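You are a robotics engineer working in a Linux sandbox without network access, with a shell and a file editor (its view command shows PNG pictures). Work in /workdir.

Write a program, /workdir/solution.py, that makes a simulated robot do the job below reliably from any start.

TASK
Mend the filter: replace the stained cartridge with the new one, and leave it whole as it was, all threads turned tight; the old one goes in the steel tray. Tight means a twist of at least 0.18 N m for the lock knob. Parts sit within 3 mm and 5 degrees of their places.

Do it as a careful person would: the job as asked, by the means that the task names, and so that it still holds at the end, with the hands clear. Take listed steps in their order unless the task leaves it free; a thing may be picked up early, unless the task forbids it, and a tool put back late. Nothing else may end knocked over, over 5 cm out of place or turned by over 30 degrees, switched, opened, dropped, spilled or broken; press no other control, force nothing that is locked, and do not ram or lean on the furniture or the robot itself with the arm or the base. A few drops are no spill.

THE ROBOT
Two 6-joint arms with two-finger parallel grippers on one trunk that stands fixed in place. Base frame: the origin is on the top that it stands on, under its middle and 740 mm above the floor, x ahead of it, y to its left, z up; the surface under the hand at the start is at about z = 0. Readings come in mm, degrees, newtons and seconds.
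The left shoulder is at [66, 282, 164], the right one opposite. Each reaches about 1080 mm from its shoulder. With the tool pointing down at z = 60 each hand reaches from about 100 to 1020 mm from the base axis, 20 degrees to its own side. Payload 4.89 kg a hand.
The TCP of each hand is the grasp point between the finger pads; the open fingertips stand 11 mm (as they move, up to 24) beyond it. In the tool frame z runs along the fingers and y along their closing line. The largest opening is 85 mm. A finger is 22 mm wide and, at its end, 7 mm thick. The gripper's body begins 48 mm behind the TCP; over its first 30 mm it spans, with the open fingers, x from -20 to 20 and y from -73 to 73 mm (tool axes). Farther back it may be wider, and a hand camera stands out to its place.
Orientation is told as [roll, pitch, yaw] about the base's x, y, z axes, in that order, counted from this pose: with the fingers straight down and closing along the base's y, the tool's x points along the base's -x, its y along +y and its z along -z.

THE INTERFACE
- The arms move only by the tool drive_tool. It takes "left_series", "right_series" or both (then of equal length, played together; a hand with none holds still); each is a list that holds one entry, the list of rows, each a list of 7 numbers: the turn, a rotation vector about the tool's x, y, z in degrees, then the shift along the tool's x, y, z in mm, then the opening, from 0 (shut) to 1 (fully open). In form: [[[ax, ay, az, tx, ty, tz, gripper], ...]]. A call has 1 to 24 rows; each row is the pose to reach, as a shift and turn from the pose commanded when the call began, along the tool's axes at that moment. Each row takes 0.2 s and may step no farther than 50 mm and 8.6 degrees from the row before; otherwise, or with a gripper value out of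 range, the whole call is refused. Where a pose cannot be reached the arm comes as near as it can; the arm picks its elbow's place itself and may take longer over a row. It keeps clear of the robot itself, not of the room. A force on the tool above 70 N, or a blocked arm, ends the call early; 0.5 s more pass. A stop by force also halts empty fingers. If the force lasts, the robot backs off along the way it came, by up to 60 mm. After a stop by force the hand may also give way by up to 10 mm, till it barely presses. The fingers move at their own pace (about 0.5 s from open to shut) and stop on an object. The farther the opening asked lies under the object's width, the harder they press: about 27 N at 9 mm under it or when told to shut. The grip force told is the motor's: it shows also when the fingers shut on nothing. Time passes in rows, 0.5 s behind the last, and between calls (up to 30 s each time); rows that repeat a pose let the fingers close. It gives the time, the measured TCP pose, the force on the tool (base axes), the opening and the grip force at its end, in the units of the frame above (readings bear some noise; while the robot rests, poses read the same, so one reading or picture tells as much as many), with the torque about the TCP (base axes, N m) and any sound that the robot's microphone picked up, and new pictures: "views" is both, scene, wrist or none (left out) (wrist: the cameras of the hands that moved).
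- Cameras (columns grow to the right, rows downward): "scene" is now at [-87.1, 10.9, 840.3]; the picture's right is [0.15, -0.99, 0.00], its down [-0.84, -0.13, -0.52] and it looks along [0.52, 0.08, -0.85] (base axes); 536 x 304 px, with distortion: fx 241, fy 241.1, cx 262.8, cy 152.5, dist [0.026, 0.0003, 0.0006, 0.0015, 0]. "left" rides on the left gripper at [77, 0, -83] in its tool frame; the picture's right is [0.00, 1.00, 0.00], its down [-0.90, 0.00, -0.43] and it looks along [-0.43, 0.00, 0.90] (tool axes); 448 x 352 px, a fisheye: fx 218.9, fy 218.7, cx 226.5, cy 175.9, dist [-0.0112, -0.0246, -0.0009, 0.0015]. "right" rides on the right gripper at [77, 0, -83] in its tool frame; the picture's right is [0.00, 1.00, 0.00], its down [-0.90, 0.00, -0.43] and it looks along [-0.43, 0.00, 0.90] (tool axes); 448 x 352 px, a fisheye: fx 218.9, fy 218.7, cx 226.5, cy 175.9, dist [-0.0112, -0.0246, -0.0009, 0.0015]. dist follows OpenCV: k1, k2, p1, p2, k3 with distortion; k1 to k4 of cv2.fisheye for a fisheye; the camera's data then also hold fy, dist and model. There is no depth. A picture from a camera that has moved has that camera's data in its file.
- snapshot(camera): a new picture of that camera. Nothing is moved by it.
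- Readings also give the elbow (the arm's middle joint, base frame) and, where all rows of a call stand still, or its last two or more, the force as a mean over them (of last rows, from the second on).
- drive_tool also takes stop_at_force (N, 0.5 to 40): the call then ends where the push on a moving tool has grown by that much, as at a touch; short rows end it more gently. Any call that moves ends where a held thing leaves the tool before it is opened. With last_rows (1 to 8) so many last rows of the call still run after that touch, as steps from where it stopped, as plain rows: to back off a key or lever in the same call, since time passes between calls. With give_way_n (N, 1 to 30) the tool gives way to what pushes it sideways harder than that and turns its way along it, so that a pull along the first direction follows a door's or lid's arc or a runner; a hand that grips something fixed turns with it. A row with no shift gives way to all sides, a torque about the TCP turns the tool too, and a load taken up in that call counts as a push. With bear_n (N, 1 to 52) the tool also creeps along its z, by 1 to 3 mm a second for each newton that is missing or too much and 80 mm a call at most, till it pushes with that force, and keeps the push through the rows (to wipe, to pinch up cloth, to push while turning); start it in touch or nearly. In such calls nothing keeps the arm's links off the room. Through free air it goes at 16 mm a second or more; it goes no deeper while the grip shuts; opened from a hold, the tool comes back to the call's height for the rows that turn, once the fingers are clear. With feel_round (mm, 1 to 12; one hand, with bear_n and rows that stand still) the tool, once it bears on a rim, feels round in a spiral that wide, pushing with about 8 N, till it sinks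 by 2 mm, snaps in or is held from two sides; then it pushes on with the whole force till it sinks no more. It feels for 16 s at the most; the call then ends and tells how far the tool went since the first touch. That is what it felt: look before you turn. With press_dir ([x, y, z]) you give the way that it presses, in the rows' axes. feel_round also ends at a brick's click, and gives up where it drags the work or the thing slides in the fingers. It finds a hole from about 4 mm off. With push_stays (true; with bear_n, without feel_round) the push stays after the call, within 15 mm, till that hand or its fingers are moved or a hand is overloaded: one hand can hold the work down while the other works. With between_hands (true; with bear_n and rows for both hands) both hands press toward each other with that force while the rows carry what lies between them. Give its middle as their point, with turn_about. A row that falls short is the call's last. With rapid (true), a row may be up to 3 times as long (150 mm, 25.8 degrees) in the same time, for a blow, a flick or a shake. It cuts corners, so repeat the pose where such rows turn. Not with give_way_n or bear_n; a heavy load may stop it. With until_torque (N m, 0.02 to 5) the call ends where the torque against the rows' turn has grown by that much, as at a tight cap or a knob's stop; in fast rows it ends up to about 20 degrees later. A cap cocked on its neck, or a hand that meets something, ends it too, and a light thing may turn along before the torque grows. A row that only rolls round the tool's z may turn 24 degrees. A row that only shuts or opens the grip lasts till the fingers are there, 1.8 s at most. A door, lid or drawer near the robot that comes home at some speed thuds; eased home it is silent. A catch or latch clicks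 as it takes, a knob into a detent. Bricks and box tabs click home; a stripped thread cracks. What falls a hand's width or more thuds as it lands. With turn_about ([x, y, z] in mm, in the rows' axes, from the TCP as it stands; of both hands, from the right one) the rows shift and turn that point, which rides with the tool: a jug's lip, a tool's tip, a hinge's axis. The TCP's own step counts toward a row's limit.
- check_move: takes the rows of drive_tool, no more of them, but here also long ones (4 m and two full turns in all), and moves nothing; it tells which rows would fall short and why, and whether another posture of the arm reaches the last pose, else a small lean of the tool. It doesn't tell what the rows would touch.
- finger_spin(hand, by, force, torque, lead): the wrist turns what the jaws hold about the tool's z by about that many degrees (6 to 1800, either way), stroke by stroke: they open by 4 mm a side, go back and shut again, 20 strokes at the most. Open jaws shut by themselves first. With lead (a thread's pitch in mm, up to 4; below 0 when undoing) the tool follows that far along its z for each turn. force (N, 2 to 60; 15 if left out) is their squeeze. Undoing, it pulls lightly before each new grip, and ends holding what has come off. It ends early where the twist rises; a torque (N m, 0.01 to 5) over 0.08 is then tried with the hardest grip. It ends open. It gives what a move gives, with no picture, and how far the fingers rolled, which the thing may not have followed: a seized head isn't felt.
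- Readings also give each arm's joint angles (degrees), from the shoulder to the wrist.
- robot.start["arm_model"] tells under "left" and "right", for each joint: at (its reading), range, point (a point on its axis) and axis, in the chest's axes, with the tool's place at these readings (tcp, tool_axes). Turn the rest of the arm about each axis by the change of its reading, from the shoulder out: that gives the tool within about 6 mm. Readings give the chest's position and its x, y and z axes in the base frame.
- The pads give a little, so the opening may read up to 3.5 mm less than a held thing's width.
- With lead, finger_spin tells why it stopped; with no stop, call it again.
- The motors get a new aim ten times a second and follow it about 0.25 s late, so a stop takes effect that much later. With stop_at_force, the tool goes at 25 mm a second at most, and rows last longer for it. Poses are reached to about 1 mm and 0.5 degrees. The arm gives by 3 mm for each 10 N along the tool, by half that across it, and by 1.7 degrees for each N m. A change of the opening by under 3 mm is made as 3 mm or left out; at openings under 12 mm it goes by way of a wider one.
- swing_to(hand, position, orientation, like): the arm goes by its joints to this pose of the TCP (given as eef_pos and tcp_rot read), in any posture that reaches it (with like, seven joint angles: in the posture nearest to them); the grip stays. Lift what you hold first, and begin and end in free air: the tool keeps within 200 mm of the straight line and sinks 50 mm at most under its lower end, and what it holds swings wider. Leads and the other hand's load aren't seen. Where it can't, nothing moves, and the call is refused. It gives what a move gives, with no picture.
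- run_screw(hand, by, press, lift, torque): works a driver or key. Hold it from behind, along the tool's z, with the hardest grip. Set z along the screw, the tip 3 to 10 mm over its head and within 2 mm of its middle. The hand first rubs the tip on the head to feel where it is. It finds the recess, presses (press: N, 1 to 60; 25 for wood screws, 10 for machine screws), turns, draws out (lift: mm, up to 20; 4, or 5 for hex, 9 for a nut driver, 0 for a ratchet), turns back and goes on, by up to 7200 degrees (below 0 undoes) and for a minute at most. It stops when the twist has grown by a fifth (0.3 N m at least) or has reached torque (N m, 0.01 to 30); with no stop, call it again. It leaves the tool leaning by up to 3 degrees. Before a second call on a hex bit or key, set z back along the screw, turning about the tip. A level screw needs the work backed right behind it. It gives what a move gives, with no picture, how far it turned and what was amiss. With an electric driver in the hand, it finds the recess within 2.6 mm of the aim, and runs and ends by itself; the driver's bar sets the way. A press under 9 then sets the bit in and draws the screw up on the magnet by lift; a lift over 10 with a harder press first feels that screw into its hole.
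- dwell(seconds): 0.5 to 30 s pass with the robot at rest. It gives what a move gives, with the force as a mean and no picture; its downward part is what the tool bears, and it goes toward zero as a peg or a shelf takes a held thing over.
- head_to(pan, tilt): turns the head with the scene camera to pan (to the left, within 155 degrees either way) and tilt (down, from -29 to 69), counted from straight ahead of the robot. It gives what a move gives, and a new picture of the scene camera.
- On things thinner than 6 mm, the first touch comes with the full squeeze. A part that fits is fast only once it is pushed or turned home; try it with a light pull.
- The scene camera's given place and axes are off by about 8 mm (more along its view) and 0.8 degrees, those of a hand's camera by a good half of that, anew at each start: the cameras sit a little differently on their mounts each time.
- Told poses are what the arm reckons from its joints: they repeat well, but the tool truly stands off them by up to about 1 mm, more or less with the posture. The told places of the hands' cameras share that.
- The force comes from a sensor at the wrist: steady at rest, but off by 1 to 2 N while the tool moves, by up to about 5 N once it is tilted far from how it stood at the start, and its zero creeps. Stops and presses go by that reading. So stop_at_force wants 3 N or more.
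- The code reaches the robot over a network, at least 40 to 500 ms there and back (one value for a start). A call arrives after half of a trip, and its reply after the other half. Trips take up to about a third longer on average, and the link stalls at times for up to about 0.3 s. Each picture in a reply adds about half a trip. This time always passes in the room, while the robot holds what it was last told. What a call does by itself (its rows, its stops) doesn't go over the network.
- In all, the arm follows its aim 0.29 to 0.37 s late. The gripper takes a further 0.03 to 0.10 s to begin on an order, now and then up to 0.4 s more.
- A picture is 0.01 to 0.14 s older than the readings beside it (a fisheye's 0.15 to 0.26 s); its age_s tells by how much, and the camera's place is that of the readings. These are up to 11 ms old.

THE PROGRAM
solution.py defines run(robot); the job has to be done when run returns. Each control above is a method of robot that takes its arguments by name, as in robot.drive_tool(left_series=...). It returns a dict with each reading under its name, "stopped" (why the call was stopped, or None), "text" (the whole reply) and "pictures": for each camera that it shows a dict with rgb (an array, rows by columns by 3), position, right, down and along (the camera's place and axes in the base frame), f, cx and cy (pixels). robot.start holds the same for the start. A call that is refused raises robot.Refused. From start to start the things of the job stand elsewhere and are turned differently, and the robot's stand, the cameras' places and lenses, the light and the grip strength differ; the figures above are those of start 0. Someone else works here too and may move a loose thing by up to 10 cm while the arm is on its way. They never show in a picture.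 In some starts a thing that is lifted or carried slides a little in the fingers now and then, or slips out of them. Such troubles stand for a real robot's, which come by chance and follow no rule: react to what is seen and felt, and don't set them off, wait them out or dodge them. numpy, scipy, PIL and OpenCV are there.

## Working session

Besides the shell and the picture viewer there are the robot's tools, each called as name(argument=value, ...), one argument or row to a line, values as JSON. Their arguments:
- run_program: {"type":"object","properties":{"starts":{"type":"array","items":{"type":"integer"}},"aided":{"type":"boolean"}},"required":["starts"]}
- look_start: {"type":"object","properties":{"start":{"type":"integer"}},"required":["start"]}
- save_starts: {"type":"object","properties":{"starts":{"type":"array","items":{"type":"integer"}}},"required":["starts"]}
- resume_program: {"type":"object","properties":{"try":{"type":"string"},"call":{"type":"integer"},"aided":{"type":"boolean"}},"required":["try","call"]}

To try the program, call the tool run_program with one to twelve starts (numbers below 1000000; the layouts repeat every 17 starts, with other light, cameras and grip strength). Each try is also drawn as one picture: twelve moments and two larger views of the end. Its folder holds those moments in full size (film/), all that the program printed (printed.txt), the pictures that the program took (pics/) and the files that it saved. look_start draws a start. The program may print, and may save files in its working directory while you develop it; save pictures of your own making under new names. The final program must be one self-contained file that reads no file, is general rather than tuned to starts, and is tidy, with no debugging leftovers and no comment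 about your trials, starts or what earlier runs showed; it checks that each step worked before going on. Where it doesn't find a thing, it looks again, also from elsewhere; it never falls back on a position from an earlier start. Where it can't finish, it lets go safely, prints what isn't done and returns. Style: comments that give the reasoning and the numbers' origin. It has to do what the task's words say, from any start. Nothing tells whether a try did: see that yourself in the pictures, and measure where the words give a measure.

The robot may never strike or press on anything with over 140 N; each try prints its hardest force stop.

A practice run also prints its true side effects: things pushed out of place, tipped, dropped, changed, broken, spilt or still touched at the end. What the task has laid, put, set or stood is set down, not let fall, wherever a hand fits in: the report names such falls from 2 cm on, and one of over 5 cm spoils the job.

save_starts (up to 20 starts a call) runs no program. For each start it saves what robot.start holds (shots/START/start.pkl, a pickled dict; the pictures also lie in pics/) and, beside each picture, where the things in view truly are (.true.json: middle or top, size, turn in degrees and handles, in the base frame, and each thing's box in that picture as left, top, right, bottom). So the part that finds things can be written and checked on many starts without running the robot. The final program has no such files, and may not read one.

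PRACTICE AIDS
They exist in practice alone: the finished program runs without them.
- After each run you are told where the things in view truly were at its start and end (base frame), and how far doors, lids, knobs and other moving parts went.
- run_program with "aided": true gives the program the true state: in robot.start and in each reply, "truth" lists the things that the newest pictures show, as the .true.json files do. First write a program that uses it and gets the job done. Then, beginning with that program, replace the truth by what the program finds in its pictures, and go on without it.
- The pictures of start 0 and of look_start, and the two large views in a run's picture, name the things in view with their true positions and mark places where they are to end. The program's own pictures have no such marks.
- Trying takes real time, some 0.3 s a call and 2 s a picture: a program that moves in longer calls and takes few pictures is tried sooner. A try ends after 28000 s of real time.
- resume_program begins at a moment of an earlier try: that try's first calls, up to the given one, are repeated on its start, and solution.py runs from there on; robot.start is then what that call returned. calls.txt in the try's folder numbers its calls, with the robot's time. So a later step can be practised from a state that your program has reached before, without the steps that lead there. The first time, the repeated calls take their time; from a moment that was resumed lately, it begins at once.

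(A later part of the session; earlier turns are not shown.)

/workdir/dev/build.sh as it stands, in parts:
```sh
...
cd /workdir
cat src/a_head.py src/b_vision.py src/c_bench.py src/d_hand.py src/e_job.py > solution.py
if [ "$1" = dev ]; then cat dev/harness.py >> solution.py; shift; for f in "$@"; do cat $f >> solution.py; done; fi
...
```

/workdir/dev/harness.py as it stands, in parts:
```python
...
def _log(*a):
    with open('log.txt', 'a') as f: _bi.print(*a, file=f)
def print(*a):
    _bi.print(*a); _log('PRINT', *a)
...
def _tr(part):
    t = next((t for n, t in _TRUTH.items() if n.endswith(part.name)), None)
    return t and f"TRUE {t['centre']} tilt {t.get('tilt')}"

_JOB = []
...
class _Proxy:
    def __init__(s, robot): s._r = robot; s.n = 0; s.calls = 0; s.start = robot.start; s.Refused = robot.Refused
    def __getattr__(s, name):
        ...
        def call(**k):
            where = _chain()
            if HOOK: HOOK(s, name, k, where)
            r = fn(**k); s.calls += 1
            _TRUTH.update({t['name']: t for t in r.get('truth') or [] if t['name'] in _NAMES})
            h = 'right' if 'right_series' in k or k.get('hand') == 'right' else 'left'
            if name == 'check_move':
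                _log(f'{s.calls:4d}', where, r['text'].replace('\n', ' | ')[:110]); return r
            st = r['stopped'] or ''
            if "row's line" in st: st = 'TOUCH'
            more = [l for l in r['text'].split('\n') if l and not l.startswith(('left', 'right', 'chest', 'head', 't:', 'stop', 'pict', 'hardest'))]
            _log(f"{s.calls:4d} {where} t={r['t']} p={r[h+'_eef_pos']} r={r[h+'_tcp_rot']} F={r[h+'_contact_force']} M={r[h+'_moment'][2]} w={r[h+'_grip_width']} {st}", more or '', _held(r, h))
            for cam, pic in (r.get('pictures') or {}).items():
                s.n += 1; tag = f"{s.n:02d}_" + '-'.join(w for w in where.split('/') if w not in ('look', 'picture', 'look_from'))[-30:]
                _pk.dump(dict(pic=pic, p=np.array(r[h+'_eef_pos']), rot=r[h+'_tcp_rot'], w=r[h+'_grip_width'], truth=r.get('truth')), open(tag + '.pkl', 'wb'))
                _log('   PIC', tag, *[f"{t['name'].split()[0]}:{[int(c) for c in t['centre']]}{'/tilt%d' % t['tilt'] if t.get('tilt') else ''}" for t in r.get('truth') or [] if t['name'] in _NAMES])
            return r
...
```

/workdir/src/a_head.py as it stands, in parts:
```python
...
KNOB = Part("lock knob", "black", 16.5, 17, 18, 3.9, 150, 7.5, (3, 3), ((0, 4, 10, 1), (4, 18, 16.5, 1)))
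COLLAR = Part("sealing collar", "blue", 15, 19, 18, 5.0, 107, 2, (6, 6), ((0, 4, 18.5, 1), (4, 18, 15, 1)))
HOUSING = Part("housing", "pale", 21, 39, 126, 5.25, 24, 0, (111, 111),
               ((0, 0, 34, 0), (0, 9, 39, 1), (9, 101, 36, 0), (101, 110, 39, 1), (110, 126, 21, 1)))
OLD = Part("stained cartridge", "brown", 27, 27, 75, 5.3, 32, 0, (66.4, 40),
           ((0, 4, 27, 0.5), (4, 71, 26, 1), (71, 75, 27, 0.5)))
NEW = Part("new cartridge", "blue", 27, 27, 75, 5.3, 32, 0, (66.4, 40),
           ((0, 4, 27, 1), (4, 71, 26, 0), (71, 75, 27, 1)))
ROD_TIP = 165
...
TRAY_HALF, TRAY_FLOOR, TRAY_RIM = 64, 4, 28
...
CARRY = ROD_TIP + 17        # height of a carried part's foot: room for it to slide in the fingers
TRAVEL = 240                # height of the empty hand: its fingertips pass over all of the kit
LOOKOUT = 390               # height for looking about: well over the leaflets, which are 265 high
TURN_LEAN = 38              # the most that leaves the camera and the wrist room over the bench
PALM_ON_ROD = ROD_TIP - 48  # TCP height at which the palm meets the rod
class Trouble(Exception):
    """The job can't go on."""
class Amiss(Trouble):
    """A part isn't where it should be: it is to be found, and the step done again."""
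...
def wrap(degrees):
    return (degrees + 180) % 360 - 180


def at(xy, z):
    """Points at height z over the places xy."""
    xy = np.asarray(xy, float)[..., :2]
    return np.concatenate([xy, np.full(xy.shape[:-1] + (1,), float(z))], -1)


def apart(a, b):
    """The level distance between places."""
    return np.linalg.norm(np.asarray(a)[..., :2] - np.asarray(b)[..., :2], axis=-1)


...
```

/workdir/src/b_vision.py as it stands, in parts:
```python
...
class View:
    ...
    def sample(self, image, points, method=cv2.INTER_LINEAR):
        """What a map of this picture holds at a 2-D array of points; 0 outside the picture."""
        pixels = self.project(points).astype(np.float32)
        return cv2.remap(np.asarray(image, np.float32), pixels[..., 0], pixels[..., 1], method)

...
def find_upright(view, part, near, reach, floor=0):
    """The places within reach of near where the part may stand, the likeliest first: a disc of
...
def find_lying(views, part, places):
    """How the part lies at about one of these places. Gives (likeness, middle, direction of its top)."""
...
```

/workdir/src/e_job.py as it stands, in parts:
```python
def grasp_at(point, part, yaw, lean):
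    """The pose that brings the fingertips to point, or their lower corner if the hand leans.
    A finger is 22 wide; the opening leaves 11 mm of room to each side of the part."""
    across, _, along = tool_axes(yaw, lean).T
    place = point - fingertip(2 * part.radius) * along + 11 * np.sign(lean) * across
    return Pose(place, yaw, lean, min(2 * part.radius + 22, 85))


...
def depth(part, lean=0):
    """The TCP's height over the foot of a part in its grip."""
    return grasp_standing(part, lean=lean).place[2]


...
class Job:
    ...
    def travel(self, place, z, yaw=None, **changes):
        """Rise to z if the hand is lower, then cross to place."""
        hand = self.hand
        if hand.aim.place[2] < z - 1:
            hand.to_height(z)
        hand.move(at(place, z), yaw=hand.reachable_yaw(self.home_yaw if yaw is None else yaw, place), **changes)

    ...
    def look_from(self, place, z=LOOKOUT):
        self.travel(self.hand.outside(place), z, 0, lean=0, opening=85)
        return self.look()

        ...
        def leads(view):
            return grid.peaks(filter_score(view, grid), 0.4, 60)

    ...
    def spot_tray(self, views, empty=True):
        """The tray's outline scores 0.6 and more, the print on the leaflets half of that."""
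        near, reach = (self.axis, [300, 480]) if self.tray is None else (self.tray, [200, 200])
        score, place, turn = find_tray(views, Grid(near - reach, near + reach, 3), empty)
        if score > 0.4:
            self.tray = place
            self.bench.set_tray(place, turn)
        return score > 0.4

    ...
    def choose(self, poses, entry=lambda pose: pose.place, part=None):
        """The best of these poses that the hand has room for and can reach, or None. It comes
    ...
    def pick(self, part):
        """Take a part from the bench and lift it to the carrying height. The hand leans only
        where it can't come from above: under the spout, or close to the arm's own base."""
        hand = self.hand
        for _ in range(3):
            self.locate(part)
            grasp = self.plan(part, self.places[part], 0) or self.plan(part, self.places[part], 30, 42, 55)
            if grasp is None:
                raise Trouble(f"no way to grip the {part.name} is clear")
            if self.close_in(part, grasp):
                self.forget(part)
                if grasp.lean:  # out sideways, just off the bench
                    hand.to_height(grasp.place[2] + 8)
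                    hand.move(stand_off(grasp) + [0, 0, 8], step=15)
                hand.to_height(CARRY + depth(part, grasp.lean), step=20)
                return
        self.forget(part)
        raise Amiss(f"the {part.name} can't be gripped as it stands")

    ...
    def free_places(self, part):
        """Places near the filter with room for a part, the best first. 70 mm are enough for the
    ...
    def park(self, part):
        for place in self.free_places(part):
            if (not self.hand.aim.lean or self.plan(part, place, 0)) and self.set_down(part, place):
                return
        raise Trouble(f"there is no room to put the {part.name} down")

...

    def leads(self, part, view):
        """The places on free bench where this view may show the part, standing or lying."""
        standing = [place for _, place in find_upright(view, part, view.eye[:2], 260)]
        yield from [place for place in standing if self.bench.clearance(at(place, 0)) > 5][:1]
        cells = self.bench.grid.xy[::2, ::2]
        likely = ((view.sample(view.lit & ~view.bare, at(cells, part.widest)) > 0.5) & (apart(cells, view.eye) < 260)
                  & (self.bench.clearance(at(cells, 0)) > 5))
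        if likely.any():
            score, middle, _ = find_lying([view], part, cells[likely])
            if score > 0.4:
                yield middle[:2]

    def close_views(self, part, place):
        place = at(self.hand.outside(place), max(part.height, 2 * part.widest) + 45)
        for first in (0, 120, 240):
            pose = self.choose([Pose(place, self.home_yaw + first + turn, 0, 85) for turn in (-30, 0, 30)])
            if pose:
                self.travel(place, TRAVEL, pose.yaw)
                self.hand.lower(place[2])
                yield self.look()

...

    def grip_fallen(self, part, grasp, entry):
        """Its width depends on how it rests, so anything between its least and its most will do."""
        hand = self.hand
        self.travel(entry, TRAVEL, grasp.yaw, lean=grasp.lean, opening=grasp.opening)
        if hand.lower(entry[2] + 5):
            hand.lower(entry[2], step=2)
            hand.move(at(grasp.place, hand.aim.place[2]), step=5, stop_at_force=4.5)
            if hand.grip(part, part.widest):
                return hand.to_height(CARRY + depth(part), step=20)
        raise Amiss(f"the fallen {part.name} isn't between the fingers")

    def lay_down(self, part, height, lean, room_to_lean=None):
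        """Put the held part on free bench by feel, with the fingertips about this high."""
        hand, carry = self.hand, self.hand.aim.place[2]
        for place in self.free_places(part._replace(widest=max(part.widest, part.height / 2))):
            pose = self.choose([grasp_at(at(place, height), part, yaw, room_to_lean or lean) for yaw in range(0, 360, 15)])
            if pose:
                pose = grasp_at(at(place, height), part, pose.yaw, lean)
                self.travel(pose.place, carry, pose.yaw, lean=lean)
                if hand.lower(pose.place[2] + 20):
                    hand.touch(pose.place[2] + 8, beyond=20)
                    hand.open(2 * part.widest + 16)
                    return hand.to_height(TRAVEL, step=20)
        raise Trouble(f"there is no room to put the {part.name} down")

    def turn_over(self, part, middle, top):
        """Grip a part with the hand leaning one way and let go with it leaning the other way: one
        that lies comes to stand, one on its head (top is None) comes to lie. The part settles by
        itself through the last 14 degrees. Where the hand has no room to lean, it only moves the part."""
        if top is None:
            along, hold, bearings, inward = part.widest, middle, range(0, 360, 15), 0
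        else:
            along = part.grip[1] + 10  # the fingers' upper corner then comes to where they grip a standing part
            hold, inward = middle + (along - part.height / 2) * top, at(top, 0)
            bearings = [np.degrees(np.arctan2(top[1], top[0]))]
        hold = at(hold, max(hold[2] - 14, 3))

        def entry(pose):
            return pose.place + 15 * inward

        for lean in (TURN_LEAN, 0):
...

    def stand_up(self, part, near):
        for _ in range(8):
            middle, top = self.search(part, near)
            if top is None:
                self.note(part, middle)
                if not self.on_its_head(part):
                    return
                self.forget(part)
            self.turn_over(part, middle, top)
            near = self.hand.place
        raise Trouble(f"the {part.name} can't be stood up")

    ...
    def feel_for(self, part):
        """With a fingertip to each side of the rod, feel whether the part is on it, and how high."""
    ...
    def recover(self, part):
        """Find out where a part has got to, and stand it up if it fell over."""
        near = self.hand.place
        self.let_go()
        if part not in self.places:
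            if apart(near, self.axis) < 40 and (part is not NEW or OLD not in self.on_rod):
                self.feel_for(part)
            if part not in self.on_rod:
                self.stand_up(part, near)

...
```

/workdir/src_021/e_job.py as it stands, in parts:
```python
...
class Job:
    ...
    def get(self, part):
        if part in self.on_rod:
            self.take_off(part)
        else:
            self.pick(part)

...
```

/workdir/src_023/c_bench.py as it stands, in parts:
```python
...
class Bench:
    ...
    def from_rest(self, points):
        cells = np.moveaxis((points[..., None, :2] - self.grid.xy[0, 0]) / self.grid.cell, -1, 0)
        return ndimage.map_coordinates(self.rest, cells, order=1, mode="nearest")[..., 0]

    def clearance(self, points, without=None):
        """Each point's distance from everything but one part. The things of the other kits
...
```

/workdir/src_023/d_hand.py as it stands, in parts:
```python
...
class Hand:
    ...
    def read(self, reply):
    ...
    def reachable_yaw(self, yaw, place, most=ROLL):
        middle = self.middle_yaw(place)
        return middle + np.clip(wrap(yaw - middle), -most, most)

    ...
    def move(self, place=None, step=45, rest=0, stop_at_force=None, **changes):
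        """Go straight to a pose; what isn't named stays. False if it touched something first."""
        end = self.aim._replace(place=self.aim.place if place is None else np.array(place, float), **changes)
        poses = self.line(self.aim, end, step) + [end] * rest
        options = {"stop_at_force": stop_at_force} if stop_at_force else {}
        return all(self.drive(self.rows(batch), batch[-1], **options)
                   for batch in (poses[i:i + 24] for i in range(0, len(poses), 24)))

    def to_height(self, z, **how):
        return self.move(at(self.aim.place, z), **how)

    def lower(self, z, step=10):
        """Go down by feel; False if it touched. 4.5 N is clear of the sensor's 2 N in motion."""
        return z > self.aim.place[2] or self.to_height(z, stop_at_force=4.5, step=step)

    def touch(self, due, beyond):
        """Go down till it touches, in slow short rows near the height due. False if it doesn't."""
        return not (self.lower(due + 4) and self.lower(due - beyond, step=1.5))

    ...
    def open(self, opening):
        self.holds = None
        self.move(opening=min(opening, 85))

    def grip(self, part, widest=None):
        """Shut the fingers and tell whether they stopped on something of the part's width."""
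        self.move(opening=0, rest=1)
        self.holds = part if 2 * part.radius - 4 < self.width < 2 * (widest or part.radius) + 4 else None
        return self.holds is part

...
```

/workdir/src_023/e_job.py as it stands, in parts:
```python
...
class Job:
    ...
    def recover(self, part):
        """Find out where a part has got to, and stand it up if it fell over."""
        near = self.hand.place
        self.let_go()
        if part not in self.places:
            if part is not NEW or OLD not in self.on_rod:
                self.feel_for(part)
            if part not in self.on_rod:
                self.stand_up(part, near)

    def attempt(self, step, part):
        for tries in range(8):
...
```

```bash
cd /workdir && python - <<'EOF'
p='src/e_job.py'; s=open(p).read()
old=s[s.index('    def leads(self, part, view):'):s.index('    def close_views')]
new='''    def leads(self, part, view):
        """The places where this view may show the part, standing or lying, on ground that was
        vacant before. The tray's gleam would pass for the housing, which can't lie in there."""
        def vacant(places):
            return ((self.bench.from_rest(places) > -15) & (self.bench.clearance(at(places, 0)) > 5)
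                    & (apart(places, self.tray) > (TRAY_HALF + 20 if part is HOUSING else 0)))

        yield from [place for _, place in find_upright(view, part, view.eye[:2], 260) if vacant(place)][:1]
        cells = self.bench.grid.xy[::2, ::2]
        covered = view.sample(view.lit & ~view.bare, at(cells, part.widest)) > 0.5
        cells = cells[covered & vacant(cells) & (apart(cells, view.eye) < 260)]
        if len(cells):
            score, middle, _ = find_lying([view], part, cells)
            if score > 0.4 and vacant(middle):
                yield middle[:2]

'''
s=s.replace(old,new)
old=s[s.index('    def grip_fallen(self'):s.index('    def stand_up(self')]
new='''    def grip_fallen(self, part, grasp, entry):
        """Its width depends on how it rests, so anything between its least and its most will do."""
        hand = self.hand
        self.travel(entry, TRAVEL, grasp.yaw, lean=grasp.lean, opening=grasp.opening)
        if hand.lower(entry[2] + 5):
            hand.lower(entry[2], step=2)
            hand.move(at(grasp.place, hand.aim.place[2]), step=5, stop_at_force=4.5)
            if hand.grip(part, max(part.widest, part.height / 2)):
                return hand.to_height(CARRY + depth(part), step=GENTLY)
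        raise Amiss(f"the fallen {part.name} isn't between the fingers")

    def lay_down(self, part, height, lean, twist=0):
        """Put the held part on free bench by feel, with the fingertips about this high. If the
        hand is upright, it leaves room for a leaning one that is turned from it by twist."""
        hand, carry = self.hand, self.hand.aim.place[2]
        for place in self.free_places(part._replace(widest=max(part.widest, part.height / 2))):
            pose = self.choose([grasp_at(at(place, height), part, yaw, lean or TURN_LEAN) for yaw in range(0, 360, 15)])
            if pose:
                pose = grasp_at(at(place, height), part, pose.yaw - twist, lean)
                self.travel(pose.place, carry, pose.yaw, lean=lean)
                if hand.lower(pose.place[2] + 20):
                    hand.touch(pose.place[2] + 8, beyond=20)
                    hand.open(max(2 * part.widest, hand.width) + 16)
                    return hand.to_height(TRAVEL, step=GENTLY)
        raise Trouble(f"there is no room to put the {part.name} down")

    def turn_over(self, part, middle, top):
        """Grip a part with the hand leaning one way and let go with it leaning the other way: one
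        that lies comes to stand, one on its head (top is None) comes to lie. The part settles by
        itself through the last 14 degrees. Where the hand has no room to lean, it only moves the
        part: by its sides or, if it has rolled against something, by its ends."""
        if top is None:
            along, hold, bearings, inward = part.widest, middle, range(0, 360, 15), 0
        else:
            along = part.grip[1] + 10  # the fingers' upper corner then comes to where they grip a standing part
            hold, inward = middle + (along - part.height / 2) * top, at(top, 0)
            bearings = [np.degrees(np.arctan2(top[1], top[0]))]
        hold = at(hold, max(hold[2] - 14, 3))
        ways = [(hold, part, 0, TURN_LEAN, inward), (hold, part, 0, 0, inward)]
        if part in (OLD, NEW):
            ways.append((at(middle, hold[2]), part._replace(radius=part.height / 2), 90, 0, 0))
        for point, shape, turn, lean, inward in ways:
            grasp = self.choose([grasp_at(point, shape, bearing + turn + flip, sign * lean) for bearing in bearings
                                 for flip, sign in ((0, 1), (180, -1))], lambda pose: pose.place + 15 * inward)
            if grasp:
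                self.grip_fallen(part, grasp, grasp.place + 15 * inward)
                if lean:
                    return self.lay_down(part, max(along - 14, 3), -grasp.lean)
                return self.lay_down(part, hold[2], 0, bearings[0] - grasp.yaw)
        raise Trouble(f"no way to grip the fallen {part.name} is clear")

    def unhook(self):
        """A housing that falls a little off centre hangs askew on the rod's tip, its top some 12 mm
        over that. Grip its neck square to the way it leans, so that it can swing, and park it."""
        hand, floor = self.hand, ROD_TIP + 12 - HOUSING.height
        for _, neck in find_upright(self.look_from(self.axis, 300), HOUSING, self.axis, 45, floor)[:1]:
            leaning = np.degrees(np.arctan2(*(neck - self.axis)[::-1]))
            self.travel(neck, TRAVEL, self.home_yaw + wrap(2 * (leaning - self.home_yaw)) / 2, opening=72)
            hand.lower(floor + depth(HOUSING))
            if hand.grip(HOUSING, 25) and hand.to_height(CARRY + depth(HOUSING), stop_at_force=20):
                del self.on_rod[HOUSING]
                return self.park(HOUSING)
        raise Amiss("the housing hangs on the rod")

'''
s=s.replace(old,new)
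s=s.replace('''            if apart(near, self.axis) < 40 and (part is not NEW or OLD not in self.on_rod):
                self.feel_for(part)
            if part not in self.on_rod:
                self.stand_up(part, near)''','''            if part is not NEW or OLD not in self.on_rod:
                self.feel_for(part)
            if part not in self.on_rod:
                self.stand_up(part, near)
            elif part is HOUSING and self.on_rod[part] + part.height > ROD_TIP - 5:
                self.unhook()''')
s=s.replace('''                if score > 0.4:
                    return middle, top''','''                if score > 0.45:
                    return middle, top''')
s=s.replace("hand.to_height(CARRY + depth(part, grasp.lean), step=20)","hand.to_height(CARRY + depth(part, grasp.lean), step=GENTLY)")
s=s.replace('''        hand.move(at(place, z), yaw=hand.reachable_yaw(self.home_yaw if yaw is None else yaw, place), **changes)''',
'''        yaw = hand.reachable_yaw(self.home_yaw if yaw is None else yaw, place)
        hand.move(at(place, z), GENTLY if hand.holds else 45, yaw=yaw, **changes)''')
s=s.replace('''        if hand.aim.place[2] < z - 1:
            hand.to_height(z)
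''','''        step = GENTLY if hand.holds else 45
        if hand.aim.place[2] < z - 1:
            hand.to_height(z, step=step)
''').replace("hand.move(at(place, z), GENTLY if hand.holds else 45, yaw=yaw, **changes)","hand.move(at(place, z), step, yaw=yaw, **changes)")
open(p,'w').write(s)
p='src/a_head.py'; s=open(p).read()
s=s.replace("TURN_LEAN = ","GENTLY = 20                 # a row's length with a part in the hand: 100 mm a second\nTURN_LEAN = ")
open(p,'w').write(s)
EOF
cat > dev/x_drop.py <<'EOF'

# opens the fingers in mid-carry, once for each of some parts
_DROPS = {}
def HOOK(s, name, k, where):
    if not _DROPS:
        rng = np.random.default_rng(int(abs(s.start['left_eef_pos'][0] * 1000 + s.start['right_eef_pos'][1] * 77)) + _SEED)
        _DROPS['rng'] = rng
        off, on = ['take_off', 'set_down/travel', 'set_down/travel', 'set_down/lower'], ['install/pick', 'hold_over_rod/travel', 'hold_over_rod/travel', 'slide_down/lower']
        for p in (KNOB, HOUSING, COLLAR, OLD, NEW):
            _DROPS[p] = rng.choice(off if p is OLD else on if p is NEW else off + on)
        for p in rng.choice(5, 5 - _COUNT, replace=False): _DROPS[(KNOB, HOUSING, COLLAR, OLD, NEW)[p]] = None
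    part = _JOB and _JOB[0].hand.holds
    if name != 'drive_tool' or not part or not _DROPS.get(part) or not where.endswith(_DROPS[part]): return
    key = next(x for x in k if x.endswith('series')); rows = k[key][0]
    if len(rows) < 2 or np.linalg.norm(rows[-1][3:6]) < 20: return
    rng = _DROPS['rng']; _DROPS[part] = None
    n = int(rng.integers(0, max(1, len(rows) - 2) if 'travel' in where else len(rows) if 'lower' not in where else max(1, len(rows) // 2)))
    rows = rows[:n + 3] if 'travel' in where else rows[:n + 1] + [list(rows[n])]
    kick = np.zeros(2) if 'travel' in where or 'take_off' in where or 'slide' in where else rng.normal(0, 8, 2)
    for row in rows[n if 'travel' in where else n + 1:]: row[6] = min(1, (2 * part.radius + 16) / 85); row[3] += kick[0]; row[4] += kick[1]
    s._r.drive_tool(**{key: [rows + [rows[-1]]]})
    for x in list(k): del k[x]
    k[key] = [[[0, 0, 0, 0, 0, 0, 0]] * 4]
    s.fake = 'dropped'
    _log('DROP', part.name, where, n, len(rows)); _bi.print('  DROP', part.name[:9], where[-22:], n)
_SEED, _COUNT = 1, 4
_s0 = Job.search
def _search(self, part, near):
    m, u = _s0(self, part, near); print('  found', part.name[:9], np.round(m), None if u is None else np.round(u, 1), _tr(part)); return m, u
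Job.search = _search
EOF
python - <<'EOF'
p='/workdir/dev/harness.py'; s=open(p).read()
s=s.replace("r = fn(**k); s.calls += 1\n","r = fn(**k); s.calls += 1\n            if s.fake: r['stopped'] = s.fake; s.fake = None\n")
s=s.replace("s.n = 0; s.calls = 0;","s.n = 0; s.calls = 0; s.fake = None;")
open(p,'w').write(s)
EOF
dev/build.sh dev dev/x_drop.py
```

```text
1438 solution.py
```

run_program(
  starts=[0,1,2,4,5,8,11,12],
  aided=true,
)

```text
start 0: the program ran to its end; ended at 884 s after 432 calls; force stops 0; side effects: none; picture: runs/025_start0/film.png
truly, at the start (base frame, mm): new cartridge middle [388.0, -69.0, 38.0], turned 160.0 degrees; filter housing middle [355.0, 70.0, 87.0], turned -90.0 degrees; lock knob middle [355.0, 70.0, 159.0], turned -90.0 degrees; stained cartridge middle [355.0, 70.0, 70.0], turned -90.0 degrees; filter scrap top [415.0, 242.0, 4.0], turned -86.0 degrees; leaflet middle [600.0, 51.0, 133.0], turned -89.0 degrees; steel tray middle [415.0, 242.0, 14.0], turned -86.0 degrees; enamel dish middle [415.0, -305.0, 25.0], turned -90.0 degrees
truly, at the end (base frame, mm): new cartridge middle [356.0, 70.0, 70.0], turned -81.0 degrees; filter housing middle [355.0, 71.0, 87.0], turned -122.0 degrees; lock knob middle [355.0, 70.0, 159.0], turned -131.0 degrees; stained cartridge middle [418.0, 241.0, 42.0], turned -92.0 degrees; filter scrap top [420.0, 244.0, 4.0], turned -87.0 degrees; leaflet middle [600.0, 51.0, 133.0], turned -89.0 degrees; steel tray middle [420.0, 244.0, 14.0], turned -87.0 degrees; leaflet middle [614.0, -520.0, 133.0], turned -90.0 degrees; enamel dish middle [415.0, -308.0, 25.0], turned -89.0 degrees; press frame middle [395.0, -520.0, 62.0], turned -90.0 degrees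; cucumber piece middle [306.0, -305.0, 21.0], turned -90.0 degrees; cucumber piece middle [244.0, -305.0, 21.0], turned -90.0 degrees
  DROP housing e/park/set_down/travel 2
Trying again: the housing slipped out of the fingers.
  found housing [180. 323.  39.] [-0.7 -0.7  0. ] TRUE [177.0, 322.0, 39.0] tilt 90
  found housing [225. 171.  63.] None TRUE [225.0, 171.0, 63.0] tilt 0
  DROP sealing c ve/park/set_down/lower 1
Trying again: the sealing collar slipped out of the fingers.
  found sealing c [ 305. -145.    9.] None TRUE [305.0, -145.0, 9.0] tilt 0
  DROP stained c discard/take_off 1
Trying again: the stained cartridge slipped out of the fingers.
  DROP new cartr l/hold_over_rod/travel 0
Trying again: the new cartridge slipped out of the fingers.
  found new cartr [ 398. -181.   38.] None TRUE [398.0, -182.0, 38.0] tilt 180
Done: the filter is whole and tight, with the new cartridge in it and the old one in the tray.

start 1: the program ran to its end; ended at 310 s after 159 calls; force stops 0; side effects: none; picture: runs/025_start1/film.png
truly, at the start (base frame, mm): new cartridge middle [207.0, 19.0, 38.0], turned 9.0 degrees; filter housing middle [355.0, 70.0, 87.0], turned -90.0 degrees; lock knob middle [355.0, 70.0, 159.0], turned -90.0 degrees; stained cartridge middle [355.0, 70.0, 70.0], turned -90.0 degrees; filter scrap top [339.0, 294.0, 4.0], turned -83.0 degrees; leaflet middle [569.0, 208.0, 133.0], turned -93.0 degrees; steel tray middle [339.0, 294.0, 14.0], turned -83.0 degrees
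truly, at the end (base frame, mm): new cartridge middle [207.0, 19.0, 38.0], turned 9.0 degrees; filter housing middle [205.0, 145.0, 63.0], turned -94.0 degrees; sealing collar middle [403.0, -49.0, 16.0], turned -162.0 degrees; lock knob middle [285.0, -75.0, 9.0], turned -108.0 degrees; stained cartridge middle [355.0, 70.0, 70.0], turned -90.0 degrees; filter scrap top [339.0, 294.0, 4.0], turned -83.0 degrees; enamel dish middle [415.0, -305.0, 25.0], turned -90.0 degrees; leaflet middle [569.0, 208.0, 133.0], turned -93.0 degrees; cucumber piece middle [306.0, -305.0, 21.0], turned -90.0 degrees; leaflet middle [614.0, -520.0, 133.0], turned -90.0 degrees; bamboo board middle [275.0, -305.0, 5.0], turned -90.0 degrees; cucumber piece middle [244.0, -305.0, 21.0], turned -90.0 degrees; press frame middle [395.0, -520.0, 62.0], turned -90.0 degrees; steel tray middle [339.0, 294.0, 14.0], turned -83.0 degrees
  DROP sealing c ve/park/set_down/lower 1
Trying again: the sealing collar slipped out of the fingers.
  found sealing c [404. -49.  17.] [ 0.4 -0.9 -0.3] TRUE [403.0, -49.0, 16.0] tilt 105
Stopped: no way to grip the fallen sealing collar is clear. Not done: take off the sealing collar; put the stained cartridge in the steel tray; put in the new cartridge; press on the sealing collar; put on the housing; screw the lock knob tight.

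start 2: the program ran to its end; ended at 587 s after 239 calls; force stops 0; side effects: none; picture: runs/025_start2/film.png
truly, at the start (base frame, mm): new cartridge middle [379.0, -68.0, 38.0], turned -26.0 degrees; filter housing middle [355.0, 70.0, 87.0], turned -90.0 degrees; lock knob middle [355.0, 70.0, 159.0], turned -90.0 degrees; stained cartridge middle [355.0, 70.0, 70.0], turned -90.0 degrees; filter scrap top [409.0, 236.0, 4.0], turned -94.0 degrees; leaflet middle [596.0, 151.0, 133.0], turned -89.0 degrees; steel tray middle [409.0, 236.0, 14.0], turned -94.0 degrees; enamel dish middle [415.0, -305.0, 25.0], turned -90.0 degrees
truly, at the end (base frame, mm): new cartridge middle [379.0, -68.0, 38.0], turned -26.0 degrees; filter housing middle [355.0, 70.0, 87.0], turned -90.0 degrees; lock knob middle [326.0, -65.0, 9.0], turned 143.0 degrees; stained cartridge middle [355.0, 70.0, 70.0], turned -90.0 degrees; filter scrap top [409.0, 236.0, 4.0], turned -94.0 degrees; leaflet middle [614.0, -520.0, 133.0], turned -90.0 degrees; leaflet middle [596.0, 151.0, 133.0], turned -89.0 degrees; steel tray middle [409.0, 236.0, 14.0], turned -94.0 degrees; enamel dish middle [415.0, -305.0, 25.0], turned -90.0 degrees; press frame middle [395.0, -520.0, 62.0], turned -90.0 degrees
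  DROP lock knob e/park/set_down/travel 8
Trying again: the lock knob slipped out of the fingers.
  found lock knob [238. -74.   9.] None TRUE [238.0, -74.0, 9.0] tilt 180
  found lock knob [272. -47.  16.] [0.6 0.8 0. ] TRUE [273.0, -46.0, 16.0] tilt 90
  found lock knob [264. -54.  16.] [-0.2  1.   0. ] TRUE [265.0, -53.0, 16.0] tilt 90
  found lock knob [415. 105.  16.] [-1.  -0.1  0. ] TRUE [326.0, -65.0, 9.0] tilt 0
Stopped: no way to grip the fallen lock knob is clear. Not done: take off the lock knob; take off the housing; check the camera on the housing; take off the sealing collar; put the stained cartridge in the steel tray; put in the new cartridge; press on the sealing collar; put on the housing; screw the lock knob tight.

start 4: the program ran to its end; ended at 787 s after 392 calls; force stops 0; side effects: filter old was dropped, not set down; picture: runs/025_start4/film.png
truly, at the start (base frame, mm): new cartridge middle [383.0, -87.0, 38.0], turned 68.0 degrees; filter housing middle [355.0, 70.0, 87.0], turned -90.0 degrees; lock knob middle [355.0, 70.0, 159.0], turned -90.0 degrees; stained cartridge middle [355.0, 70.0, 70.0], turned -90.0 degrees; filter scrap top [283.0, 219.0, 4.0], turned -94.0 degrees; cup peg middle [385.0, 600.0, 48.0], turned 90.0 degrees; cup peg middle [320.0, 600.0, 48.0], turned 90.0 degrees; leaflet middle [606.0, 92.0, 133.0], turned -88.0 degrees
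truly, at the end (base frame, mm): new cartridge middle [356.0, 70.0, 70.0], turned 49.0 degrees; filter housing middle [355.0, 70.0, 87.0], turned -119.0 degrees; lock knob middle [355.0, 70.0, 159.0], turned -152.0 degrees; stained cartridge middle [283.0, 223.0, 42.0], turned -88.0 degrees; filter scrap top [283.0, 219.0, 4.0], turned -94.0 degrees; steel tray middle [283.0, 219.0, 14.0], turned -94.0 degrees; leaflet middle [606.0, 92.0, 133.0], turned -88.0 degrees; leaflet middle [614.0, -520.0, 133.0], turned -90.0 degrees; press frame middle [395.0, -520.0, 62.0], turned -90.0 degrees; enamel dish middle [415.0, -305.0, 25.0], turned -90.0 degrees; cucumber piece middle [306.0, -305.0, 21.0], turned -90.0 degrees; cucumber piece middle [244.0, -305.0, 21.0], turned -90.0 degrees; yoke bar middle [260.0, -520.0, 8.0], turned -90.0 degrees
  DROP housing e/park/set_down/travel 6
Trying again: the housing slipped out of the fingers.
  found housing [298. -55.  63.] None TRUE [298.0, -55.0, 63.0] tilt 0
  DROP stained c discard/set_down/lower 3
Trying again: the stained cartridge slipped out of the fingers.
  found stained c [277. 233.  38.] None TRUE [277.0, 233.0, 42.0] tilt 0
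  DROP new cartr l/hold_over_rod/travel 0
Trying again: the new cartridge slipped out of the fingers.
  found new cartr [383. -87.  38.] None TRUE [383.0, -87.0, 38.0] tilt 0
Done: the filter is whole and tight, with the new cartridge in it and the old one in the tray.

start 5: the program ran to its end; ended at 541 s after 338 calls; force stops 0; side effects: filter old was dropped, not set down; picture: runs/025_start5/film.png
truly, at the start (base frame, mm): new cartridge middle [218.0, 384.0, 38.0], turned -166.0 degrees; filter housing middle [305.0, 520.0, 87.0], turned -90.0 degrees; lock knob middle [305.0, 520.0, 159.0], turned -90.0 degrees; stained cartridge middle [305.0, 520.0, 70.0], turned -90.0 degrees; filter scrap top [227.0, 688.0, 4.0], turned -106.0 degrees; leaflet middle [528.0, 583.0, 133.0], turned -81.0 degrees; leaflet middle [564.0, -70.0, 133.0], turned -90.0 degrees; enamel dish middle [365.0, 145.0, 25.0], turned -90.0 degrees; press frame middle [345.0, -70.0, 62.0], turned -90.0 degrees; cucumber piece middle [256.0, 145.0, 21.0], turned -90.0 degrees
truly, at the end (base frame, mm): new cartridge middle [421.0, 379.0, 27.0], turned -41.0 degrees; filter housing middle [134.0, 811.0, 63.0], turned -91.0 degrees; sealing collar middle [339.0, 650.0, 9.0], turned -75.0 degrees; lock knob middle [305.0, 830.0, 9.0], turned -149.0 degrees; stained cartridge middle [220.0, 691.0, 42.0], turned -92.0 degrees; filter scrap top [227.0, 688.0, 4.0], turned -106.0 degrees; leaflet middle [528.0, 583.0, 133.0], turned -81.0 degrees; enamel dish middle [365.0, 145.0, 25.0], turned -90.0 degrees; leaflet middle [564.0, -70.0, 133.0], turned -90.0 degrees; cucumber piece middle [256.0, 145.0, 21.0], turned -90.0 degrees; bamboo board middle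 [225.0, 145.0, 5.0], turned -90.0 degrees; cucumber piece middle [194.0, 145.0, 21.0], turned -90.0 degrees; press frame middle [345.0, -70.0, 62.0], turned -90.0 degrees; steel tray middle [227.0, 688.0, 14.0], turned -106.0 degrees
  DROP housing e/park/set_down/travel 17
Trying again: the housing slipped out of the fingers.
  found housing [134. 811.  63.] None TRUE [134.0, 811.0, 63.0] tilt 0
  DROP stained c discard/set_down/lower 3
Trying again: the stained cartridge slipped out of the fingers.
  found stained c [219. 687.  38.] None TRUE [219.0, 687.0, 42.0] tilt 0
  DROP new cartr install/pick 6
Trying again: the new cartridge slipped out of the fingers.
  found new cartr [420. 379.  27.] [0.7 0.8 0. ] TRUE [421.0, 379.0, 27.0] tilt 90
Stopped: no way to grip the fallen new cartridge is clear. Not done: put in the new cartridge; press on the sealing collar; put on the housing; screw the lock knob tight.

start 8: the program ran to its end; ended at 803 s after 386 calls; force stops 0; side effects: none; picture: runs/025_start8/film.png
truly, at the start (base frame, mm): new cartridge middle [409.0, -83.0, 38.0], turned -59.0 degrees; filter housing middle [355.0, 70.0, 87.0], turned -90.0 degrees; lock knob middle [355.0, 70.0, 159.0], turned -90.0 degrees; stained cartridge middle [355.0, 70.0, 70.0], turned -90.0 degrees; filter scrap top [349.0, 300.0, 4.0], turned -120.0 degrees; leaflet middle [570.0, 103.0, 133.0], turned -92.0 degrees; steel tray middle [349.0, 300.0, 14.0], turned -120.0 degrees; cup peg middle [385.0, 600.0, 48.0], turned 90.0 degrees; enamel dish middle [415.0, -305.0, 25.0], turned -90.0 degrees; cup peg middle [320.0, 600.0, 48.0], turned 90.0 degrees
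truly, at the end (base frame, mm): new cartridge middle [356.0, 70.0, 70.0], turned -157.0 degrees; filter housing middle [274.0, 147.0, 63.0], turned -109.0 degrees; sealing collar middle [338.0, -15.0, 13.0], turned -87.0 degrees; lock knob middle [265.0, -50.0, 9.0], turned -108.0 degrees; stained cartridge middle [348.0, 301.0, 42.0], turned -86.0 degrees; filter scrap top [349.0, 300.0, 4.0], turned -120.0 degrees; leaflet middle [570.0, 103.0, 133.0], turned -92.0 degrees; leaflet middle [614.0, -520.0, 133.0], turned -90.0 degrees; cucumber piece middle [306.0, -305.0, 21.0], turned -90.0 degrees; enamel dish middle [415.0, -305.0, 25.0], turned -90.0 degrees; cucumber piece middle [244.0, -305.0, 21.0], turned -90.0 degrees; bamboo board middle [275.0, -305.0, 5.0], turned -90.0 degrees; steel tray middle [349.0, 300.0, 14.0], turned -120.0 degrees; press frame middle [395.0, -520.0, 62.0], turned -90.0 degrees
  DROP housing e/park/set_down/travel 2
Trying again: the housing slipped out of the fingers.
Trying again: the housing doesn't stand where it was set down.
  found housing [274. 147.  63.] None TRUE [274.0, 147.0, 63.0] tilt 0
  DROP new cartr l/hold_over_rod/travel 1
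Trying again: the new cartridge slipped out of the fingers.
  found new cartr [ 438. -143.   27.] [-0.2  1.   0. ] TRUE [438.0, -144.0, 27.0] tilt 90
  found new cartr [ 196. -137.   27.] [1.  0.3 0. ] TRUE [196.0, -137.0, 27.0] tilt 90
  found new cartr [ 208. -148.   38.] None TRUE [207.0, -147.0, 38.0] tilt 180
  DROP sealing c l/hold_over_rod/travel 6
Trying again: the sealing collar slipped out of the fingers.
  found sealing c [338. -17.   9.] None TRUE [339.0, -15.0, 13.0] tilt 13
Stopped: no way to grip the sealing collar is clear. Not done: press on the sealing collar; put on the housing; screw the lock knob tight.

start 11: the program ran to its end; ended at 1587 s after 610 calls; force stops 1, the hardest at 70 N; side effects: none; picture: runs/025_start11/film.png
truly, at the start (base frame, mm): new cartridge middle [260.0, -134.0, 38.0], turned 174.0 degrees; filter housing middle [355.0, 70.0, 87.0], turned -90.0 degrees; lock knob middle [355.0, 70.0, 159.0], turned -90.0 degrees; stained cartridge middle [355.0, 70.0, 70.0], turned -90.0 degrees; filter scrap top [348.0, 296.0, 4.0], turned -106.0 degrees; steel tray middle [348.0, 296.0, 14.0], turned -106.0 degrees; cup peg middle [385.0, 600.0, 48.0], turned 90.0 degrees; leaflet middle [604.0, 29.0, 133.0], turned -95.0 degrees; cup peg middle [320.0, 600.0, 48.0], turned 90.0 degrees
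truly, at the end (base frame, mm): new cartridge middle [356.0, 70.0, 70.0], turned -37.0 degrees; filter housing middle [205.0, 154.0, 63.0], turned -90.0 degrees; sealing collar middle [122.0, 75.0, 9.0], turned 149.0 degrees; lock knob middle [379.0, -100.0, 9.0], turned -135.0 degrees; stained cartridge middle [348.0, 297.0, 42.0], turned -90.0 degrees; filter scrap top [348.0, 296.0, 4.0], turned -106.0 degrees; steel tray middle [348.0, 296.0, 14.0], turned -106.0 degrees; press frame middle [395.0, -520.0, 62.0], turned -90.0 degrees; leaflet middle [614.0, -520.0, 133.0], turned -90.0 degrees; enamel dish middle [415.0, -305.0, 25.0], turned -90.0 degrees; cucumber piece middle [306.0, -305.0, 21.0], turned -90.0 degrees; cucumber piece middle [244.0, -305.0, 21.0], turned -90.0 degrees; yoke bar middle [260.0, -520.0, 8.0], turned -90.0 degrees; bamboo board middle [275.0, -305.0, 5.0], turned -90.0 degrees
  DROP new cartr install/pick 3
Trying again: the new cartridge slipped out of the fingers.
  found new cartr [277. -62.  27.] [0.4 0.9 0. ] TRUE [275.0, -61.0, 27.0] tilt 90
  found new cartr [ 269. -145.   27.] [1. 0. 0.] TRUE [269.0, -145.0, 27.0] tilt 90
  found new cartr [ 277. -137.   38.] None TRUE [277.0, -137.0, 38.0] tilt 0
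  DROP sealing c l/hold_over_rod/travel 5
Trying again: the sealing collar slipped out of the fingers.
  found sealing c [129.  60.   9.] None TRUE [129.0, 61.0, 9.0] tilt 180
Trying again: the sealing collar can't be gripped as it stands.
  found sealing c [122.  60.   9.] None TRUE [121.0, 61.0, 9.0] tilt 180
Trying again: the sealing collar can't be gripped as it stands.
  found sealing c [123.  64.   9.] None TRUE [122.0, 65.0, 9.0] tilt 180
Stopped: the left arm didn't get to its aim (stopped in row 1 (left hand): the force on the tool passed its limit at 70 N (the readings are from after the stop); the commanded pose is now the measured one). Not done: press on the sealing collar; put on the housing; screw the lock knob tight.

start 12: the program ran to its end; ended at 721 s after 302 calls; force stops 0; side effects: none; picture: runs/025_start12/film.png
truly, at the start (base frame, mm): new cartridge middle [279.0, -79.0, 38.0], turned 43.0 degrees; filter housing middle [355.0, 70.0, 87.0], turned -90.0 degrees; lock knob middle [355.0, 70.0, 159.0], turned -90.0 degrees; stained cartridge middle [355.0, 70.0, 70.0], turned -90.0 degrees; filter scrap top [263.0, 280.0, 4.0], turned -75.0 degrees; leaflet middle [572.0, 24.0, 133.0], turned -99.0 degrees
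truly, at the end (base frame, mm): new cartridge middle [279.0, -79.0, 38.0], turned 43.0 degrees; filter housing middle [476.0, 453.0, 39.0], turned -12.0 degrees; sealing collar middle [355.0, 70.0, 116.0], turned -90.0 degrees; lock knob middle [224.0, 119.0, 9.0], turned -108.0 degrees; stained cartridge middle [355.0, 70.0, 70.0], turned -90.0 degrees; filter scrap top [263.0, 280.0, 4.0], turned -75.0 degrees; leaflet middle [572.0, 24.0, 133.0], turned -99.0 degrees; steel tray middle [263.0, 280.0, 14.0], turned -75.0 degrees; leaflet middle [614.0, -520.0, 133.0], turned -90.0 degrees; enamel dish middle [415.0, -305.0, 25.0], turned -90.0 degrees; press frame middle [395.0, -520.0, 62.0], turned -90.0 degrees; cucumber piece middle [306.0, -305.0, 21.0], turned -90.0 degrees
  DROP housing e/park/set_down/travel 4
Trying again: the housing slipped out of the fingers.
  found housing [426. 134.  39.] [-0.6 -0.8  0. ] TRUE [476.0, 453.0, 39.0] tilt 90
Stopped: no way to grip the fallen housing is clear. Not done: take off the housing; check the camera on the housing; take off the sealing collar; put the stained cartridge in the steel tray; put in the new cartridge; press on the sealing collar; put on the housing; screw the lock knob tight.
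```

```bash
cd /workdir && grep -n -B22 -A4 "passed its limit" runs/025_start11/log.txt | head -60 | cut -c1-220
```

```text
930- 595 recover/stand_up/_search/search/close_views/choose/can_reach left hand would fall short: row 13, 14, 15, 16, 17 (row 13: joint 6 at its end (1 is at the shoulder); short b
931- 596 recover/stand_up/_search/search/close_views/choose/can_reach left hand would fall short: row 12, 13, 14, 15, 16, 17, 18 (row 12: joint 6 at its end (1 is at the shoulder);
932- 597 recover/stand_up/_search/search/close_views/choose/can_reach every row is in reach
933- 598 recover/stand_up/_search/search/close_views/travel t=1552.6 p=[121.8, 64.5, 239.7] r=[0.1, 0.0, 92.8] F=[0.7, -0.2, -0.7] M=0.03 w=85.1   
934- 599 recover/stand_up/_search/search/close_views/travel t=1558.2 p=[121.6, 64.3, 240.0] r=[0.0, -0.2, -87.0] F=[0.3, 0.0, -0.4] M=0.02 w=85.1   
935- 600 recover/stand_up/_search/search/close_views/lower t=1565.5 p=[121.6, 64.6, 83.2] r=[0.0, -0.2, -86.9] F=[0.7, -0.4, -0.2] M=0.03 w=85.1   
936- 601 recover/stand_up/_search/search/close_views/look/picture t=1566.7 p=[121.6, 64.6, 82.9] r=[0.0, -0.2, -86.9] F=[1.1, -0.3, 0.1] M=0.03 w=85.1   
937-   PIC 96__up-_search-search-close_views new:[356, 70, 70] filter:[205, 154, 63] sealing:[122, 65, 9]/tilt180 lock:[379, -100, 9] stained:[348, 297, 42] steel:[348, 296, 14]
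938-   # find_upright [sealing collar [121.33  64.47] 20 0] -> [[0.71 [119.33  63.97]]]
939-   # fit_hole [sealing collar [121.33  64.47] 18] -> [122.34  64.5 ]
940-   # find_upright [sealing collar [121.33  64.47] 20 0] -> [[0.85 [123.83  62.47]]]
941-   # fit_hole [sealing collar [121.33  64.47] 18] -> [122.66  63.91]
942-   # find_upright [sealing collar [121.33  64.47] 20 0] -> [[0.86 [122.33  65.47]]]
943-   # fit_hole [sealing collar [121.33  64.47] 18] -> [122.55  64.42]
944-   ## search [sealing collar [123.   64.5 239.5]] TRUE [122.0, 65.0, 9.0] tilt 180 [[122.55  64.42   9.  ] None]
945-PRINT   found sealing c [123.  64.   9.] None TRUE [122.0, 65.0, 9.0] tilt 180
946-   # note [sealing collar [122.55  64.42   9.  ]] -> None
947- 602 recover/stand_up/on_its_head/plan/choose/can_reach every row is in reach
948-   # plan [sealing collar [122.55  64.42   9.3 ] 0] -> Pose([122.55  64.42  38.48],-177,0,52)
949- 603 recover/stand_up/on_its_head/travel t=1570.0 p=[120.8, 64.3, 239.9] r=[0.1, -0.3, -86.9] F=[1.0, -0.2, -0.3] M=0.01 w=85.1   
950- 604 recover/stand_up/on_its_head/travel t=1573.4 p=[122.3, 64.0, 239.6] r=[0.0, -0.1, -177.1] F=[0.3, 0.1, -0.4] M=-0.01 w=52.4   
951- 605 recover/stand_up/on_its_head/lower t=1582.5 p=[122.8, 64.1, 38.7] r=[0.0, -0.1, -177.0] F=[0.7, 0.2, -0.3] M=0.04 w=52.4   
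952: 606 recover/stand_up/on_its_head/grip t=1583.7 p=[122.5, 64.1, 42.2] r=[-0.3, -0.1, -176.9] F=[0.1, -0.1, 1.9] M=0.02 w=0.4 stopped in row 1 (left hand): the force on the tool passed its limit at 70 N (the readings 
953:PRINT Stopped: the left arm didn't get to its aim (stopped in row 1 (left hand): the force on the tool passed its limit at 70 N (the readings are from after the stop); the commanded pose is now the measured one). Not
954- 607 let_go/open t=1585.1 p=[123.2, 64.1, 42.3] r=[-0.3, -0.1, -176.9] F=[0.5, 0.2, 0.2] M=0.03 w=22.8   
955- 608 let_go t=1587.2 p=[123.4, 63.6, 239.9] r=[-0.2, -0.1, -176.9] F=[0.9, 0.1, -0.4] M=0.03 w=22.8   
```

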